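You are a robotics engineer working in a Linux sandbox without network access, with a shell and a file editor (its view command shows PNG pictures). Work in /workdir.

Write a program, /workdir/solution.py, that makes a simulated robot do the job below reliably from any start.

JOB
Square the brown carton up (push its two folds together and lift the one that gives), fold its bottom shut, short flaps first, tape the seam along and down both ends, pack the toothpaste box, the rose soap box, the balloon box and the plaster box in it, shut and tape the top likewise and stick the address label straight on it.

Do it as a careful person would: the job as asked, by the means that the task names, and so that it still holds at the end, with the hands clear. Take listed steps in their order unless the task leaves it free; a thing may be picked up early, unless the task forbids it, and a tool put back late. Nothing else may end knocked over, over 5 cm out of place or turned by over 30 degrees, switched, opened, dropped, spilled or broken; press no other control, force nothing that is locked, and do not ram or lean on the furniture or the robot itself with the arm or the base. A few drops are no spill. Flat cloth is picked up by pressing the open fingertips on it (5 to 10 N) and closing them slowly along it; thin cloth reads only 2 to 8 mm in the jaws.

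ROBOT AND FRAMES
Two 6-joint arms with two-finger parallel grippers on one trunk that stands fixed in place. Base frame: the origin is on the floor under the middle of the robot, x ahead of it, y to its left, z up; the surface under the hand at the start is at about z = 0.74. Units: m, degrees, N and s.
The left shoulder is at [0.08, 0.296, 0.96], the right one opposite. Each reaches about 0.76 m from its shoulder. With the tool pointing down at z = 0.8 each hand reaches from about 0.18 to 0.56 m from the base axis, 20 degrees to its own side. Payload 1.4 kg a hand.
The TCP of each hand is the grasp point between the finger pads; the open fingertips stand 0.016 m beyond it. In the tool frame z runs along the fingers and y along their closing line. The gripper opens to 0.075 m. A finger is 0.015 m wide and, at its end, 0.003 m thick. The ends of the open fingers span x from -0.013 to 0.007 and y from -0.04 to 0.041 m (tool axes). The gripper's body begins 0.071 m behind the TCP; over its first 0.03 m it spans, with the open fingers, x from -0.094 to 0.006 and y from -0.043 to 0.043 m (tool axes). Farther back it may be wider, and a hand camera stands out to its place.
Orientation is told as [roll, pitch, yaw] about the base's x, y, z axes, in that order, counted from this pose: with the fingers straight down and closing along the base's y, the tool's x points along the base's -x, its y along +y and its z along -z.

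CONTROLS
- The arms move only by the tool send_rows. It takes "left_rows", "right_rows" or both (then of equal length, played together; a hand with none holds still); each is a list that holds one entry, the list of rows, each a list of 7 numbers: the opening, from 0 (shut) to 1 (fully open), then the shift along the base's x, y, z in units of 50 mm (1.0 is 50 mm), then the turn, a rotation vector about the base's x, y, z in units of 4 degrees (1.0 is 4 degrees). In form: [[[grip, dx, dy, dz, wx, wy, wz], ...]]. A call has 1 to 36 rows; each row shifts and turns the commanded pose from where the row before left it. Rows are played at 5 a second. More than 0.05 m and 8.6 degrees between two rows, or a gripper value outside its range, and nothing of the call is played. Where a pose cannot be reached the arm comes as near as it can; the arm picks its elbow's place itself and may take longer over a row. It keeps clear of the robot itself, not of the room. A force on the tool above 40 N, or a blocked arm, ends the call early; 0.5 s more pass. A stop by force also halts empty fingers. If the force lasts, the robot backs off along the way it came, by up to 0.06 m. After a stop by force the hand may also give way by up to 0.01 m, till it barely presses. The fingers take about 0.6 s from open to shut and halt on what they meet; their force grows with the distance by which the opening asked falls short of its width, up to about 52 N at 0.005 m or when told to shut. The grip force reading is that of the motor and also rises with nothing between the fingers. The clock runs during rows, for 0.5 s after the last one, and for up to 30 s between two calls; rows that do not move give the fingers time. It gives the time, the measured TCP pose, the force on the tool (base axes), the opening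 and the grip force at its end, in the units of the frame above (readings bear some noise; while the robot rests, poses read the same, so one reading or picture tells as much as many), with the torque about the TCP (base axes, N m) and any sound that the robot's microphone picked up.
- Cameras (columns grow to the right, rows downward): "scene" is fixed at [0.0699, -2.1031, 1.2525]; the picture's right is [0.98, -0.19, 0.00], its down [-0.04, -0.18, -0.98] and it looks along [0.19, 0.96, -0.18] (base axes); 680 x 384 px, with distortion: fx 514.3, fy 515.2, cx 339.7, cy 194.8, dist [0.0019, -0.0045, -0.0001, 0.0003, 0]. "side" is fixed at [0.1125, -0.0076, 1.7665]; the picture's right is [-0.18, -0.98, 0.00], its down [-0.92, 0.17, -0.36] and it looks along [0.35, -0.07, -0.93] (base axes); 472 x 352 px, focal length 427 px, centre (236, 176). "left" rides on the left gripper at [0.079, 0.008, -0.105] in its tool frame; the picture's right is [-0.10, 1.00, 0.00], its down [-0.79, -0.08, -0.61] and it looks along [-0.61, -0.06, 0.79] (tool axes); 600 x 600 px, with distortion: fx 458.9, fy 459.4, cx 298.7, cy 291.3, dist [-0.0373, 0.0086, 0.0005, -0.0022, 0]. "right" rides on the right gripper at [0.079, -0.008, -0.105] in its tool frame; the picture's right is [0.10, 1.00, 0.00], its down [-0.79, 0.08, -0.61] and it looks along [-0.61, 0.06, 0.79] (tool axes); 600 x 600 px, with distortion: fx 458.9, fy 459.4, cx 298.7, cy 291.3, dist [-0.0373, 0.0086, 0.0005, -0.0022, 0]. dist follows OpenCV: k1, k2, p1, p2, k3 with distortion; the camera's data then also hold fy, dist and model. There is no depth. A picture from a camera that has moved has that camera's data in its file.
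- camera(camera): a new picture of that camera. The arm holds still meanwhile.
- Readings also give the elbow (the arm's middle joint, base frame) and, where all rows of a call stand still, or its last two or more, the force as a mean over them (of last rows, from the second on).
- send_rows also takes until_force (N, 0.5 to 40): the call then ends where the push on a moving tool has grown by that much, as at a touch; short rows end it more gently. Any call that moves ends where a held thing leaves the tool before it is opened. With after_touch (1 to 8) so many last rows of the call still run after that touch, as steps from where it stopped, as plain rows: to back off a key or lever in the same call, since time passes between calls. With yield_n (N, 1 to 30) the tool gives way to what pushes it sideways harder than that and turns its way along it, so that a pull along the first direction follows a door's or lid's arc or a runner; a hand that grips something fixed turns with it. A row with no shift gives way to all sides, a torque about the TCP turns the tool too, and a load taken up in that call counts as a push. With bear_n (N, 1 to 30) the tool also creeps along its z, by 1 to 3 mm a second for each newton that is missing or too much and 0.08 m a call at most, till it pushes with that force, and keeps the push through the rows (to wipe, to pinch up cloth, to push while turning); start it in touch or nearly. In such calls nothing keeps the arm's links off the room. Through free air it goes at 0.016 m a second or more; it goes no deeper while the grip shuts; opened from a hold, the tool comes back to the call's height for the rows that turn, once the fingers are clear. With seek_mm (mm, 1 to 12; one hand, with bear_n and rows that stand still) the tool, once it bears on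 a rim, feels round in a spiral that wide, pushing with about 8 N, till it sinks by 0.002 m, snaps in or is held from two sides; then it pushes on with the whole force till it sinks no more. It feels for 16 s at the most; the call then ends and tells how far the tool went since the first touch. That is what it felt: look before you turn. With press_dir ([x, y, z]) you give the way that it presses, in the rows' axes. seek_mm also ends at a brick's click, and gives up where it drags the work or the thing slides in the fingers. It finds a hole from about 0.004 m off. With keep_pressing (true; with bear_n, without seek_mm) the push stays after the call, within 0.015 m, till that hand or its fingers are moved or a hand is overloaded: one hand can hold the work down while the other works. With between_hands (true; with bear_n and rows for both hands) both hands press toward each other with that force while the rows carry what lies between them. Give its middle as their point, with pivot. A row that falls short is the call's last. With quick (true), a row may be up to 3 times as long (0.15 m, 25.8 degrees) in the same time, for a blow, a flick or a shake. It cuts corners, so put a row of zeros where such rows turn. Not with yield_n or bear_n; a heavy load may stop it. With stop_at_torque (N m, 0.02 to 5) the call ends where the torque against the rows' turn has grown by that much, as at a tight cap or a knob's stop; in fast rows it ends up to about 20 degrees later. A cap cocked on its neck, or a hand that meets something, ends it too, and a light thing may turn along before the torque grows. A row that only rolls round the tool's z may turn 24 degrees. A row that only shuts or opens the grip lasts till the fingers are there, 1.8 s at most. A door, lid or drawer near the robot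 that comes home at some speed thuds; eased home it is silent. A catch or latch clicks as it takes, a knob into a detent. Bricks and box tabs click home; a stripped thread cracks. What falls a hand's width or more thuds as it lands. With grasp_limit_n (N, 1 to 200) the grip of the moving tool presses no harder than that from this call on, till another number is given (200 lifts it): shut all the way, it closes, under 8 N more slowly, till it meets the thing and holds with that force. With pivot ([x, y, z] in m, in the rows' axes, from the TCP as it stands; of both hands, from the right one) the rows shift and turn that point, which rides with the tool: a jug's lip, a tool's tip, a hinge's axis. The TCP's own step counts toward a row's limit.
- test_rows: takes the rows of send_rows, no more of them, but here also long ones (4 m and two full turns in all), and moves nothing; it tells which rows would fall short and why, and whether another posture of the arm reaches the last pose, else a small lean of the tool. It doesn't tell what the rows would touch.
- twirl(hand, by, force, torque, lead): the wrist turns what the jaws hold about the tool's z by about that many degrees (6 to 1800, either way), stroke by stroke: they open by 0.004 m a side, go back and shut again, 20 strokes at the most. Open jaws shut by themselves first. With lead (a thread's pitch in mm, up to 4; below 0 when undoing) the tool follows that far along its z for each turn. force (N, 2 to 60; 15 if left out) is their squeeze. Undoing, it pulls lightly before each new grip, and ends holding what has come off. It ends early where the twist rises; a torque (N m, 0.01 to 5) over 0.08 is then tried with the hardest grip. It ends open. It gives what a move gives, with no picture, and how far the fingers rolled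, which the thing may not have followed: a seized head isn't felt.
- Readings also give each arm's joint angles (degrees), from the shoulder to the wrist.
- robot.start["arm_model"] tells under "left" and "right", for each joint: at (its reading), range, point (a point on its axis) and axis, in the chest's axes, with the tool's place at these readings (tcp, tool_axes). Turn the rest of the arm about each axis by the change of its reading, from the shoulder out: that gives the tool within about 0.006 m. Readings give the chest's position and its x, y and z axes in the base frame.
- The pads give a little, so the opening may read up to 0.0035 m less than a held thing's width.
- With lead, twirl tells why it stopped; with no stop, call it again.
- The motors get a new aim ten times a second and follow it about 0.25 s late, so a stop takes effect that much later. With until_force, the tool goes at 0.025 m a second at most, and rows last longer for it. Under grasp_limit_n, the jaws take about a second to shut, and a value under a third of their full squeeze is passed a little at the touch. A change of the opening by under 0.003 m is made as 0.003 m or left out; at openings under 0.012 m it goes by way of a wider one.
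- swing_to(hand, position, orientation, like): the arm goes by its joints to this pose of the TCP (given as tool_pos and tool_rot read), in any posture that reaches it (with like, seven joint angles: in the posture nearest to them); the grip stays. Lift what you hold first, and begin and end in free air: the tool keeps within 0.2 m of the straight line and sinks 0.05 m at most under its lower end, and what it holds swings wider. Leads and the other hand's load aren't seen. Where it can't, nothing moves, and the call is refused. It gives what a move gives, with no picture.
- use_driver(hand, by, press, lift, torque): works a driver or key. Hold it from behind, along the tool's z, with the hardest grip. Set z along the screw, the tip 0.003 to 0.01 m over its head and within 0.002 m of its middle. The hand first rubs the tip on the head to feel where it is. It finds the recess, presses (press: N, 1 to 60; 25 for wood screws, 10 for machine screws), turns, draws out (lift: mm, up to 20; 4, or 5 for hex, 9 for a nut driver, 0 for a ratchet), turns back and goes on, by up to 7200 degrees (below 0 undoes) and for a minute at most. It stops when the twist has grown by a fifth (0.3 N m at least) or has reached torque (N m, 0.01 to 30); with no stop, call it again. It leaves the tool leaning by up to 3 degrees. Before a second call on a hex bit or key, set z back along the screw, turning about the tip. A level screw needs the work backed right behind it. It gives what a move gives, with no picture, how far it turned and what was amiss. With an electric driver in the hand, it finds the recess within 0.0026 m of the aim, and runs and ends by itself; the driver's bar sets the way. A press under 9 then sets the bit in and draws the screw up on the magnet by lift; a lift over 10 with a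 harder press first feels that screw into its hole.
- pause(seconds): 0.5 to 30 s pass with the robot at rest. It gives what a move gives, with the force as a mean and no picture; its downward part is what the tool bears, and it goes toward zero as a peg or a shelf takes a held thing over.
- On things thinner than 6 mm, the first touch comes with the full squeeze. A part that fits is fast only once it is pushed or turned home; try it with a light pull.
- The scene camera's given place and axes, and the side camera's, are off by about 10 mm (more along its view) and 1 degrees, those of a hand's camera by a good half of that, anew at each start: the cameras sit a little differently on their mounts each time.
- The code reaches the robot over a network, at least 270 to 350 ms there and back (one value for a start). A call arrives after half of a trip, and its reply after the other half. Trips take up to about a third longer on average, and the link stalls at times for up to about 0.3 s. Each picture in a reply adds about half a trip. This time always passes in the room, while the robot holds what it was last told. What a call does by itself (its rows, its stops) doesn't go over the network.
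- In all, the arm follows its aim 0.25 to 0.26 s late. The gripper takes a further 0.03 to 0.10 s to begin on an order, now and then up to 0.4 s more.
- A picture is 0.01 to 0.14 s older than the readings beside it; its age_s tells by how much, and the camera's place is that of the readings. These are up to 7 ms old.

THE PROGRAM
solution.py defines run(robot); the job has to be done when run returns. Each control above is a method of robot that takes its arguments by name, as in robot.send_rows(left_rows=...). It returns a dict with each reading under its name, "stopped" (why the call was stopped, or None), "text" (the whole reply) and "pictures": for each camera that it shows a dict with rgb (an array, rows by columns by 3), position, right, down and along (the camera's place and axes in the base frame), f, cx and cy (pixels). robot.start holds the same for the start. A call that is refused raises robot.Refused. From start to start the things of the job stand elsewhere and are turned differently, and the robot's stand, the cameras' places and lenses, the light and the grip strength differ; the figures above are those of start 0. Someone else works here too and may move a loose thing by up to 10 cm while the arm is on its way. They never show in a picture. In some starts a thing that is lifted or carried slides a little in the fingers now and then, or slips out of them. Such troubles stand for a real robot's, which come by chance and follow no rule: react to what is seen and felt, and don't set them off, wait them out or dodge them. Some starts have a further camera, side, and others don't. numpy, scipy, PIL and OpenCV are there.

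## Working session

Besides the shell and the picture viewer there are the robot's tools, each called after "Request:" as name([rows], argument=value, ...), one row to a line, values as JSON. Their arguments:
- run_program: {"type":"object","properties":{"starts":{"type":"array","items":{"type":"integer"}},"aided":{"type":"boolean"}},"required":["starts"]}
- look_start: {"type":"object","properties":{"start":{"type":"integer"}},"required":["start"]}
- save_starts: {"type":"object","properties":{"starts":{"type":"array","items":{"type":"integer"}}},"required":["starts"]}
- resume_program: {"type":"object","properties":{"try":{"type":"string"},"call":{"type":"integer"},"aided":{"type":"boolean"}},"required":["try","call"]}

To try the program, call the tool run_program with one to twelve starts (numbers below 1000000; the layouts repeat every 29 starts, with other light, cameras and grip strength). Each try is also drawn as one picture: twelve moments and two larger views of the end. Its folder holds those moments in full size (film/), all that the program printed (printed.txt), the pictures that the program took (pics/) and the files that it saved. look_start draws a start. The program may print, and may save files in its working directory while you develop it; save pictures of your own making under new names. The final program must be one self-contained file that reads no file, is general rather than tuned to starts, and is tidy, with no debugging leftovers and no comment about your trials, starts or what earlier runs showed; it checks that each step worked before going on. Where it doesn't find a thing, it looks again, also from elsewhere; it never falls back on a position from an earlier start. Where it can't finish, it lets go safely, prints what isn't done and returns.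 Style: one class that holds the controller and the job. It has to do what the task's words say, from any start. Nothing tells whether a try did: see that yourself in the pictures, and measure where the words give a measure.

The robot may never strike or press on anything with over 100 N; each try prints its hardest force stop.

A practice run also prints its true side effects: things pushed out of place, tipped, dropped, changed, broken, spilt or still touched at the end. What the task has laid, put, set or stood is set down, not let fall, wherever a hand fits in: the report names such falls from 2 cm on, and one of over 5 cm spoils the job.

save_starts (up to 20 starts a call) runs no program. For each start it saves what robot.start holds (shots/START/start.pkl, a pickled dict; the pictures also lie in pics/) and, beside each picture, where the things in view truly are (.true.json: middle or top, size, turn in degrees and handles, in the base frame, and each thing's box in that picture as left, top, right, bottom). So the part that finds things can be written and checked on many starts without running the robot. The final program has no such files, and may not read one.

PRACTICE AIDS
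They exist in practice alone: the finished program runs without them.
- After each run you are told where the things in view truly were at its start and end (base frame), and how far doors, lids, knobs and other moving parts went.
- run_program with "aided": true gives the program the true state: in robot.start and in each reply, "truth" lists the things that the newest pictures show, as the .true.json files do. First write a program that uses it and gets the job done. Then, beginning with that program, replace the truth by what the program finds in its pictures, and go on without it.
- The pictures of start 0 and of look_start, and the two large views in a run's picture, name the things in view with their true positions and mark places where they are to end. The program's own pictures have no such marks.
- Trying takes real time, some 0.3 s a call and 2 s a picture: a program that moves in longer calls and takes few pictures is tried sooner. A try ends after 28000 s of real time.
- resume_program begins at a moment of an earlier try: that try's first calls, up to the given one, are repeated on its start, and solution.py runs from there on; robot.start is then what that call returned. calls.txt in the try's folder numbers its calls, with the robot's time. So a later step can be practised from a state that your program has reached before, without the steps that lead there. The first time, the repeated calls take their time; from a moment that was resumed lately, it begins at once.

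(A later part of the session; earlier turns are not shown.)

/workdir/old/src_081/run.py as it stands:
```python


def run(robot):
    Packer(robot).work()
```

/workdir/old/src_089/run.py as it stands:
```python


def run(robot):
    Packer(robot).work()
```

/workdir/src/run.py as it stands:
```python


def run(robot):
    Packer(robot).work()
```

```bash
cd /workdir; ls; wc -l src/*; cat mk.sh
```

```text
__pycache__
dev
lg.sh
mk.sh
mont.py
old
pics
replies.pkl
rs.py
runs
sh.py
shots
solution.py
src
start0
tmp
v
   113 src/dev.py
   207 src/p0.py
   150 src/p1.py
   288 src/p2.py
   281 src/p3.py
   224 src/p4.py
   186 src/p5.py
   220 src/p6.py
    95 src/p7.py
   133 src/p8.py
     4 src/run.py
  1901 total
#!/bin/bash
# ./mk.sh dev/eN.py ... : program parts + dev layer + experiment;  ./mk.sh final : the finished program
cd /workdir
if [ "$1" = final ]; then cat src/p[0-9]*.py src/run.py > solution.py; else cat src/p[0-9]*.py src/dev.py "$@" > solution.py; fi
python3 -m py_compile solution.py
```

```bash
cd /workdir; cat src/p0*.py src/p2*.py
```

```text
"""Erects, packs, tapes and labels a carton with two arms.

Poses are 4 x 4 matrices in the base frame; lengths are in metres and angles in degrees. Things are modelled as sets of
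blocks, which serve both to find them in the hands' pictures and to keep the arms clear of them.
"""
import itertools
from types import SimpleNamespace

import cv2
import numpy as np
from scipy.optimize import least_squares
from scipy.spatial.transform import Rotation

X, Y, Z = np.eye(3)
TABLE = 0.74

HANDS = {'left': 1, 'right': -1}
SHOULDERS = {h: np.array([0.06, 0.3 * side, 0.96]) for h, side in HANDS.items()}
DOWN = np.diag([-1.0, 1, -1, 1])
TIP = 0.016
JAW = 0.075
JOINT_RANGE = np.array([[-148, 173], [-88, 118], [2, 175], [-88, 88], [2, 178], [-118, 118]], float)
MOTOR_STIFFNESS = np.array([300, 400, 400, 14, 12, 11.0])
LINK_SAG = np.array([0.05, 0.05, 0.13, 0.4, 0.4, 0.4])
# What is to be expected of an arm's errors: six joint offsets, shift and turn of its camera, shift and tilt of its mount.
ARM_ERRORS = [0.6, 0.6, 0.6, 2.5, 2.5, 2.5, 0.004, 0.004, 0.009, 0.45, 0.45, 0.45, 0.006, 0.003, 0.003, 0.3, 0.6]
FINGER_BALLS = np.array([[0, 0.002, 0.011, 0.005], [-0.008, 0.004, -0.006, 0.011], [-0.02, 0.009, -0.029, 0.019],
                         [-0.055, 0.012, -0.048, 0.017], [-0.08, 0.012, -0.058, 0.014]])
PALM_BALLS = np.array([[x, y, -0.074, 0.019] for x in (-0.077, -0.044, -0.011) for y in (-0.03, 0, 0.03)]
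                      + [[-0.044, 0, z, 0.034] for z in (-0.11, -0.145, -0.18)])
CAMERA_BALLS = np.array([[x, 0, -0.125, 0.012] for x in (0.005, 0.022, 0.039, 0.056)] + [[0.087, 0, -0.118, 0.022]])
NOWHERE = np.zeros((1, 4))
# Joint angles from which either hand overlooks its half of the table, varied enough to reveal the arm's errors.
SURVEY = [[20, 0, 140, -25, 60, -95], [45, -5, 140, 20, 130, -75], [40, -10, 105, 65, 80, 10], [15, 50, 50, 65, 45, -45],
          [30, 30, 80, 75, 135, -100], [-30, 0, 120, 75, 55, -70], [-30, 0, 120, 45, 55, 65]]
REST = np.array([-25, -25, 115, 45, 90, 0.0])

# Colour and size of each box, in the order of packing.
BOXES = {'toothpaste box': ('teal', (0.135, 0.038, 0.032)), 'rose soap box': ('pink', (0.082, 0.054, 0.03)),
         'balloon box': ('yellow', (0.072, 0.048, 0.036)), 'plaster box': ('blue', (0.078, 0.05, 0.026))}
# Where each box goes, from the middle of the carton's floor; the third one lies on the first two.
SEATS = dict(zip(BOXES, ((0.034, -0.005), (-0.024, -0.044), (0, -0.036), (-0.024, 0.054))))
# From the middle of the carton's walls to its shut top, and to the gun's roller when that bears on a short wall.
TOP, WALL = 0.053, 0.1355
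LABEL = (0.114, 0.076, 0.0004)
FEEDER_TOP = 0.075
HANDLE, ROLL, ROLLER = np.array([[-0.0876, -0.018, 0.029], [0.037, 0.0093, 0.029], [0.1415, -0.0505, 0.029]])

# Hue, its spread, and the least and greatest strength of each colour, in logarithmic chroma.
COLOURS = {'teal': (185, 19, 0.35, 9), 'pink': (18, 32, 0.2, 9), 'yellow': (-81, 11, 0.45, 9), 'blue': (139, 27, 0.3, 9),
           'brown': (-57, 17, 0.24, 1.5), 'orange': (-70, 16, 0.7, 9), 'green': (214, 40, 0.06, 0.33),
           'white': (0, 180, 0, 0.075)}


# -------------------------------------------------------------------- geometry

def cos(a):
    return np.cos(np.radians(a))


def sin(a):
    return np.sin(np.radians(a))


def length(v):
    return np.linalg.norm(v, axis=-1)


def unit(v):
    return np.asarray(v, float) / np.linalg.norm(v)


def cross(a, b):
    return a[..., [1, 2, 0]] * b[..., [2, 0, 1]] - a[..., [2, 0, 1]] * b[..., [1, 2, 0]]


def level(a):
    """The level unit vector with bearing a."""
    return np.array([cos(a), sin(a), 0.0])


def bearing(v):
    return np.degrees(np.arctan2(v[1], v[0]))


def wrap(a, period=360):
    return (a + period / 2) % period - period / 2


def pose(p=(0, 0, 0), R=np.eye(3)):
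    T = np.eye(4)
    T[:3, :3], T[:3, 3] = R, p
    return T


def spun(vector):
    return cv2.Rodrigues(np.radians(vector))[0]


def turn(axis, a, about=(0, 0, 0)):
    """The rotation by a about an axis through a point."""
    R = spun(unit(axis) * a)
    return pose(about - R @ np.asarray(about, float), R)


def on_table(x, y, yaw):
    return pose((x, y, TABLE)) @ turn(Z, yaw)


def raised(T, height):
    return pose(height * Z) @ T


def aimed(p, z, x=None, y=None):
    """The pose at p with this z axis and its x or y axis as near as may be to the one given."""
    z = unit(z)
    x = unit(cross(y, z) if x is None else x - z * (x @ z))
    return pose(p, np.column_stack([x, cross(z, x), z]))


def tip_at(p, z, x=None, y=None):
    """The tool pose with the fingertips at p."""
    return aimed(p, z, x, y) @ pose(-TIP * Z)


def apply(T, points):
    return np.asarray(points, float) @ T[:3, :3].T + T[:3, 3]


def step(A, B):
    """Shift and rotation vector that lead from pose A to pose B."""
    return B[:3, 3] - A[:3, 3], Rotation.from_matrix(B[:3, :3] @ A[:3, :3].T).as_rotvec(degrees=True)


def close_to(A, B, distance, angle):
    shift, spin = step(A, B)
    return length(shift) < distance and length(spin) < angle


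def blend(A, B, k):
    shift, spin = step(A, B)
    return pose(A[:3, 3] + k * shift, spun(k * spin) @ A[:3, :3])


inverse = np.linalg.inv


def changed(record, **fields):
    return SimpleNamespace(**{**vars(record), **fields})


def block(T, size, at=(0, 0, 0)):
    """A cuboid, as the map from the unit cube."""
    return T @ pose(at, np.diag(size))


def disc(T, radius, height, at):
    return [block(T @ pose(at) @ turn(Z, a), (1.954 * radius, 0.523 * radius, height)) for a in range(0, 180, 30)]


def swollen(blocks, by):
    scale = 1 + 2 * by / np.linalg.norm(blocks[:, :3, :3], axis=1)
    return blocks * np.column_stack([scale, np.ones(len(blocks))])[:, None]


def spots(blocks, pitch, fill=1.0):
    """Points that fill the blocks, or that share of them, about `pitch` apart."""
    rows = lambda size: np.linspace(-fill / 2, fill / 2, int(size / pitch) + 2) if size > 0.006 else [0]
    return np.vstack([apply(B, grid(*map(rows, length(B[:3, :3].T)))) for B in blocks])


def grid(*axes):
    return np.array(list(itertools.product(*axes)))


def balls_at(points, radius):
    return np.column_stack([points, np.broadcast_to(radius, len(points))])


def moved(T, balls):
    return balls_at(apply(T, balls[:, :3]), balls[:, 3])


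def gap(balls, others):
    """The least distance between two sets of balls."""
    return (length(balls[:, None, :3] - others[:, :3]) - balls[:, 3:] - others[:, 3]).min()


def clearance(balls, blocks):
    """The least distance from balls to blocks."""
    size = np.linalg.norm(blocks[:, :3, :3], axis=1)[:, None]
    out = np.abs((balls[:, :3] - blocks[:, None, :3, 3]) @ blocks[:, :3, :3]) / size - size / 2
    return (length(np.maximum(out, 0)) + np.minimum(out.max(2), 0) - balls[:, 3]).min()


def carton_blocks(K, shear, upper, lower):
    """The carton's panels: z along the tube, y along its long walls, and flaps in the order far, left, near, right."""
    across, blocks = 0.085 * level(-shear), []
    for k, (middle, facing) in enumerate(((across, 0), (0.12 * Y, 90 - shear), (-across, 180), (-0.12 * Y, 270 - shear))):
        wall, (width, height) = K @ pose(middle) @ turn(Z, facing) @ pose(0.00175 * X), ((0.24, 0.101), (0.17, 0.094))[k % 2]
        blocks.append(block(wall, (0.0035, width, height)))
        for end, angles in ((0, upper), (180, lower)):
            hinge = wall @ turn(X, end) @ pose(height / 2 * Z) @ turn(Y, -angles[k])
            blocks.append(block(hinge, (0.0035, width - 0.006, 0.0855), 0.04275 * Z))
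    return np.array(blocks)


class Packer:
    def __init__(self, robot):
        self.robot, self.reading = robot, robot.start
        self.random = np.random.default_rng(0)
        self.errors, self.offsets = np.zeros(34), {h: np.zeros(6) for h in HANDS}
        self.bases, self.mounts = {h: np.eye(4) for h in HANDS}, {h: np.eye(4) for h in HANDS}
        self.held = {h: None for h in HANDS}
        self.opening = {h: min(1.0, self.width(h) / JAW) for h in HANDS}
        self.aim, self.sent, self.lens = {}, {}, {}
        self.places, self.fallen, self.misses = {}, set(), []
        # A box's form is its length, width and height as it lies, and the gun's is its roll about its handle.
        self.forms = {'carton': SimpleNamespace(lying=True, shear=87.7, upper=np.zeros(4), lower=np.zeros(4)),
                      'tape gun': 0, 'label': None, **{name: size for name, (_, size) in BOXES.items()}}
        self.table = SimpleNamespace(near=0.15, far=0.8, right=-0.75, left=0.75)
        self.furniture = [block(pose((0, 0, 0.8)), (0.3, 0.8, 0.18)), block(pose((0, 0, 1.2)), (0.16, 0.12, 0.8))]
        self.gun_home = self.parking = None
        self.squaring = self.bench = self.taping = self.landing = self.packing = self.finishing = None
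        self.packed = {}
        for h in HANDS:
            self.rebase(h)

    # ---------------------------------------------------------------- kinematics

    def joints(self, h, T):
        """The joint angles for a tool pose; the elbow's is less than 14 where the pose is too far away."""
        T = inverse(self.bases[h]) @ T
        side, x, z = HANDS[h], T[:3, 0], T[:3, 2]
        wrist = T[:3, 3] - 0.1664 * z - 0.044 * x - SHOULDERS[h]
        out = level(bearing(wrist))
        pitch = wrap(bearing((z[2], z @ out)) - 90) + 90
        r, up = wrist @ out - 0.02 - 0.074 * sin(pitch), wrist[2] - 0.074 * cos(pitch)
        stretch = (r * r + up * up - 0.264 ** 2 - 0.2522 ** 2) / (2 * 0.264 * 0.2522)
        bend = np.degrees(np.arccos(np.clip(stretch, -1, 1)))
        shoulder = bearing((up, r)) - bearing((0.264 + 0.2522 * cos(bend), 0.2522 * sin(bend)))
        x0 = cos(pitch) * out - sin(pitch) * Z
        return np.array([-side * bearing(out), shoulder, bend + 13.76 - 50 * max(0, stretch - 1), pitch - shoulder - bend - 13.76,
                         90 + side * np.degrees(np.arcsin(np.clip(z @ cross(Z, out), -1, 1))),
                         -side * bearing((x @ x0, z @ cross(x0, x)))])

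    @staticmethod
    def nominal(h, q):
        """Tool pose, points on the six joint axes and those axes, for joint angles q, as the robot reckons them."""
        side, out = HANDS[h], level(-HANDS[h] * q[0])
        across, link = cross(Z, out), lambda a: sin(a) * out + cos(a) * Z
        shoulder = SHOULDERS[h] + 0.02 * out
        elbow = shoulder + 0.264 * link(q[1])
        forearm = elbow + 0.2522 * link(q[1] + q[2] - 13.76)
        ahead, x0 = link(q[1] + q[2] + q[3]), link(q[1] + q[2] + q[3] + 90)
        wrist = forearm + 0.074 * ahead
        z = sin(q[4]) * ahead - side * cos(q[4]) * across
        x = cos(q[5]) * x0 - side * sin(q[5]) * cross(z, x0)
        return (pose(wrist + 0.1664 * z + 0.044 * x, np.column_stack([x, cross(z, x), z])),
                np.array([SHOULDERS[h], shoulder, elbow, forearm, wrist, wrist]),
                np.array([-side * Z, across, across, across, -side * x0, -side * z]))

    def chain(self, h, q):
        """The same for the arm as it is truly mounted."""
        (T, points, axes), B = self.nominal(h, q), self.bases[h]
        return B @ T, apply(B, points), axes @ B[:3, :3].T

    def limits(self, h):
        low, high = JOINT_RANGE.T + self.offsets[h]
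        return np.maximum(low, (-999, -999, 26, -999, -999, -999)), high

    def margin(self, h, *poses):
        """The least distance of any joint from its limits in these poses; negative where one is out of reach."""
        (low, high), q = self.limits(h), np.array([self.joints(h, T) for T in poses])
        return min((q - low).min(), (high - q).min())

    def reachable(self, h, T):
        """The joint angles for T, or for the nearest pose that the arm can take; the place counts most."""
        q, (low, high) = self.joints(h, T), self.limits(h)
        if min((q - low).min(), (high - q).min()) >= 1.5:
            return q

        def miss(angles):
            shift, spin = step(self.chain(h, angles)[0], T)
            return np.r_[1500 * shift, spin]
        return least_squares(miss, np.clip(q, low + 1.6, high - 1.6), bounds=(low + 1.5, high - 1.5), max_nfev=25).x

    def weights(self, h, q):
        """The torques that the arm's own weight and that of its load put on the joints."""
        T, points, axes = self.chain(h, q)
        torque = lambda at, weight: cross(axes, at - points)[:, 2] * -weight
        own = torque(apply(T, (-0.035, 0, -0.11)), 7.8)
        for k, weight in ((1, 14.7), (2, 9.8), (3, 3.9)):
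            own += torque((points[k] + points[k + 1]) / 2, weight) * (np.arange(6) <= k)
        held = self.held[h]
        return own, torque(apply(T @ held.pose, (0.02, 0, 0)), held.weight) if held else np.zeros(6)

    def motors(self, h):
        return np.delete(self.reading[h + '_joint angles'], 2)

    def tool(self, h):
        """Where the tool truly is: the motors' readings, corrected for their offsets and for the sag of the links."""
        q = self.motors(h) + self.offsets[h]
        return self.chain(h, q + LINK_SAG * sum(self.weights(h, q)))[0]

    def command(self, h, T):
        """The pose to ask of the robot for the tool to come to rest at T."""
        q = self.reachable(h, T)
        own, load = self.weights(h, q)
        q = q - self.offsets[h] - LINK_SAG * (own + load) - np.degrees(load / MOTOR_STIFFNESS)
        return self.nominal(h, np.clip(q, *(JOINT_RANGE + (0.5, -0.5)).T))[0]

    def pushing(self, h, K, T, force=(0, 0, 0), at=TIP * Z):
        """The aim under which the soft arm rests at T while it pushes with this force, both given in the frame K."""
        q = self.reachable(h, K @ T)
        T, points, axes = self.chain(h, q)
        torques = cross(axes, apply(T, at) - points) @ K[:3, :3] @ force
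        return self.chain(h, q + np.degrees(torques / MOTOR_STIFFNESS))[0]

    def body(self, h, q, opening=None):
        """Balls (x, y, z, radius) that fill the fingers (the first ten), the hand, the arm and the camera (the last five)."""
        finger = FINGER_BALLS + (0, JAW / 2 * (self.opening[h] if opening is None else opening), 0, 0)
        T, (_, shoulder, elbow, forearm, wrist, _), axes = self.chain(h, q)
        knee = elbow + 0.06 * cross(unit(forearm - elbow), axes[1])
        return np.vstack([moved(T, np.stack([finger, finger * (1, -1, 1, 1)], 1).reshape(-1, 4)), moved(T, PALM_BALLS),
                          balls_at([wrist + 0.06 * HANDS[h] * axes[4], forearm, elbow], (0.036, 0.04, 0.048)),
                          balls_at(np.linspace(knee, forearm, 7)[1:-1], 0.032),
                          balls_at(np.linspace(shoulder, elbow, 6)[1:-1], 0.042), moved(T, CAMERA_BALLS)])

    def bulk(self, h, q=None, opening=None):
        """The balls of an arm and of what it holds, by default as it stands."""
        q = self.joints(h, self.tool(h)) if q is None else q
        balls, held = self.body(h, q, opening), self.held[h]
        return np.vstack([balls, moved(self.chain(h, q)[0] @ held.pose, held.balls)]) if held else balls

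    @staticmethod
    def elbow_room(h, balls):
        """How much nearer a hand may come to its own upper arm and shoulder."""
        arm = np.vstack([balls[30:34], balls_at([SHOULDERS[h], SHOULDERS[h] - 0.05 * Z], 0.05)])
        return gap(np.vstack([balls[:23], balls[34:]]), arm) - 0.018

    # ---------------------------------------------------------------- motion

    @staticmethod
    def other(h):
        return 'left' if h == 'right' else 'right'

    def fingertip(self, h):
        return apply(self.tool(h), TIP * Z)

    def force(self, h):
        return np.array(self.reading[h + '_force'])

    def width(self, h):
        return self.reading[h + '_gripper_width']

    def rebase(self, h):
        """Takes the place where a free hand has come to rest for its aim."""
        self.aim[h] = self.tool(h)
        self.sent[h] = self.command(h, self.aim[h])

    def play(self, paths, **options):
        """Sends lists of (aim, opening), one list a hand. Returns False where they end at a touch that was asked for."""
        sent, rows = {h: self.sent[h] for h in paths}, []
        for goals in zip(*paths.values()):
            ends = {h: self.command(h, T) for h, (T, _) in zip(paths, goals)}
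            steps = {h: step(sent[h], ends[h]) for h in paths}
            n = int(max(max(length(shift) / 0.049, length(spin) / 8.5) for shift, spin in steps.values())) + 1
            rows += n * [{h: [float(v) for v in (opening, *(steps[h][0] / n / 0.05), *(steps[h][1] / n / 4))]
                          for h, (_, opening) in zip(paths, goals)}]
            sent = ends
        for first in range(0, len(rows), 36):
            self.reading = self.robot.send_rows(**{h + '_rows': [[row[h] for row in rows[first:first + 36]]] for h in paths},
                                                **options)
            stopped = self.reading['stopped']
            if stopped or 'out of reach' in self.reading['text']:
                for h in HANDS if stopped else paths:
                    self.aim[h], self.sent[h] = self.tool(h), self.nominal(h, self.motors(h))[0]
                self.opening.update({h: rows[first][h][0] for h in paths})
                if stopped and 'as much as was asked' in stopped:
                    return False
                raise RuntimeError(stopped or 'an arm cannot get there')
        for h, path in paths.items():
            (self.aim[h], self.opening[h]), self.sent[h] = path[-1], sent[h]
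        return True

    def move(self, left=None, right=None, speed=0.03, spin=7, **options):
        """Moves along straight lines, by at most `speed` and `spin` a row.

        A hand's goal is a pose, a (pose, opening), or a list of such, which the hands pass together.
        """
        goals = {h: g if isinstance(g, list) else [g] for h, g in zip(HANDS, (left, right)) if g is not None}
        paths = {h: [(self.aim[h], self.opening[h])] for h in goals}
        for i in range(max(map(len, goals.values()))):
            leg = {}
            for h, way in goals.items():
                goal, (start, opening) = way[min(i, len(way) - 1)], paths[h][-1]
                leg[h] = (start, *goal) if isinstance(goal, tuple) else (start, goal, opening)
            n = int(max(length(d) / limit for A, B, _ in leg.values() for d, limit in zip(step(A, B), (speed, spin))) + 0.999) or 1
            for h, (A, B, opening) in leg.items():
                paths[h] += [(blend(A, B, k / n), opening) for k in range(1, n + 1)]
        return self.play({h: path[1:] for h, path in paths.items()}, **options)

    def go(self, h, goal, **options):
        return self.move(**{h: goal}, **options)

    def wait(self, seconds):
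        self.reading = self.robot.pause(seconds=seconds)

    def set_jaws(self, h, opening, **options):
        self.play({h: [(self.aim[h], opening)] * 2}, **options)

    def grip(self, h, width, force):
        """Shuts the jaws. Returns whether there is something of about this width between them."""
        self.set_jaws(h, 0, grasp_limit_n=force)
        return max(0.45 * width, 0.85 * width - 0.003) < self.width(h) < max(1.05 * width + 0.004, 0.015)

    def feel(self, h, T, force):
        """Moves toward T till something stops the hand. Returns how far from T that is."""
        for _ in range(5):
            before = self.fingertip(h)
            if self.go(h, T, speed=0.004, until_force=force) or length(self.fingertip(h) - before) < 0.002:
                break
        return length(step(self.tool(h), T)[0])

    def roominess(self, h, blocks, opening=None):
        """A function of an arm's joint angles: its distances from the blocks, the other arm, the table, itself and the trunk."""
        others = self.bulk(self.other(h))

        def room(q):
            balls = self.bulk(h, q, opening)
            return np.array([clearance(balls, blocks), gap(balls, others) - 0.035, (balls[:, 2] - balls[:, 3]).min() - TABLE,
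                             2 * self.elbow_room(h, balls), balls[21, 0] - 0.11])
        return room

    def route(self, h, start, goal, room, slack):
        """Joint angles that lead from start to goal through free air, or None. Near its ends the way may be tighter."""
        ends, (low, high) = [(q, room(q) - slack) for q in (start, goal)], self.limits(h)
        span = lambda a, b: length((a - b) * (1, 1, 0.8, 0.5, 0.5, 0.25))
        free = lambda q: (room(q) >= np.min([had + 0.001 * span(q, end) for end, had in ends], 0, initial=0.025)).all()
        clear = lambda a, b: all(map(free, self.random.permutation(np.linspace(a, b, int(span(a, b) / 2) + 3)[1:-1])))
        if clear(start, goal):
            return [start, goal]
        trees, found = ([[start]], [[goal]]), []
        for attempt in range(900):
            q = start + (goal - start) * self.random.uniform(-0.1, 1.1) + self.random.normal(0, 8 + attempt / 12, 6)
            q = np.clip(q, low + 4, high - 4)
            if free(q):
                ways = [next((way + [q] for way in sorted(tree, key=lambda way: span(way[-1], q))[:3] if clear(way[-1], q)), None)
                        for tree in trees]
                if all(ways):
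                    found.append(ways[0] + ways[1][-2::-1])
                for tree, way in zip(trees, ways):
                    tree += [way] if way else []
            if found and attempt + 20 * len(found) > 70:
                return min(found, key=lambda way: sum(map(span, way, way[1:])))

    def travel(self, h, T, opening=None, blocks=None):
        """Takes a hand to a pose round whatever is in its way."""
        opening = self.opening[h] if opening is None else opening
        blocks = self.obstacles() if blocks is None else blocks
        start, goal = self.reachable(h, self.aim[h]), self.reachable(h, T)
        room = self.roominess(h, blocks, max(opening, self.opening[h]))
        way = self.route(h, start, goal, room, 0.002) or self.route(h, start, goal, room, 0.014)
        if way is None:
            raise RuntimeError(f'no free way for the {h} hand')
        path, pace = [], 0.7 if self.held[h] else 1
        for a, b in zip(way, way[1:]):
            poses = [self.chain(h, q)[0] for q in np.linspace(a, b, 11)]
            n = max(length(d) / limit for A, B in zip(poses, poses[1:]) for d, limit in zip(step(A, B), (0.0044, 0.8)))
            path += [(self.chain(h, q)[0], opening) for q in [*np.linspace(a, b, int(n / pace) + 2)[1:], b]]
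        self.play({h: path})

    def retire(self, *hands):
        for h in hands:
            if not close_to(self.aim[h], self.chain(h, REST)[0], 0.02, 5):
                self.travel(h, self.chain(h, REST)[0])

    def bring(self, **goals):
        """Takes hands to their (pose, opening) while neither is at work; one that has no goal, or is in the way, retires first."""
        for h, (T, opening) in goals.items():
            if len(goals) == 1 or gap(self.bulk(h, self.reachable(h, T), opening), self.bulk(self.other(h))) < 0.05:
                self.retire(self.other(h))
        for h, (T, opening) in goals.items():
            self.travel(h, T, opening)

    def ease(self, h, poses, blocks, opening=None):
        """How well an arm can take these poses: its least room, or its joints' least margin at a millimetre a degree."""
        least = self.margin(h, *poses) / 1000
        for T in poses:
            if least > -0.03:
                balls = self.body(h, self.joints(h, T), opening)
                least = min(least, clearance(balls, blocks), (balls[4:, 2] - balls[4:, 3]).min() - TABLE, self.elbow_room(h, balls))
        return least
```

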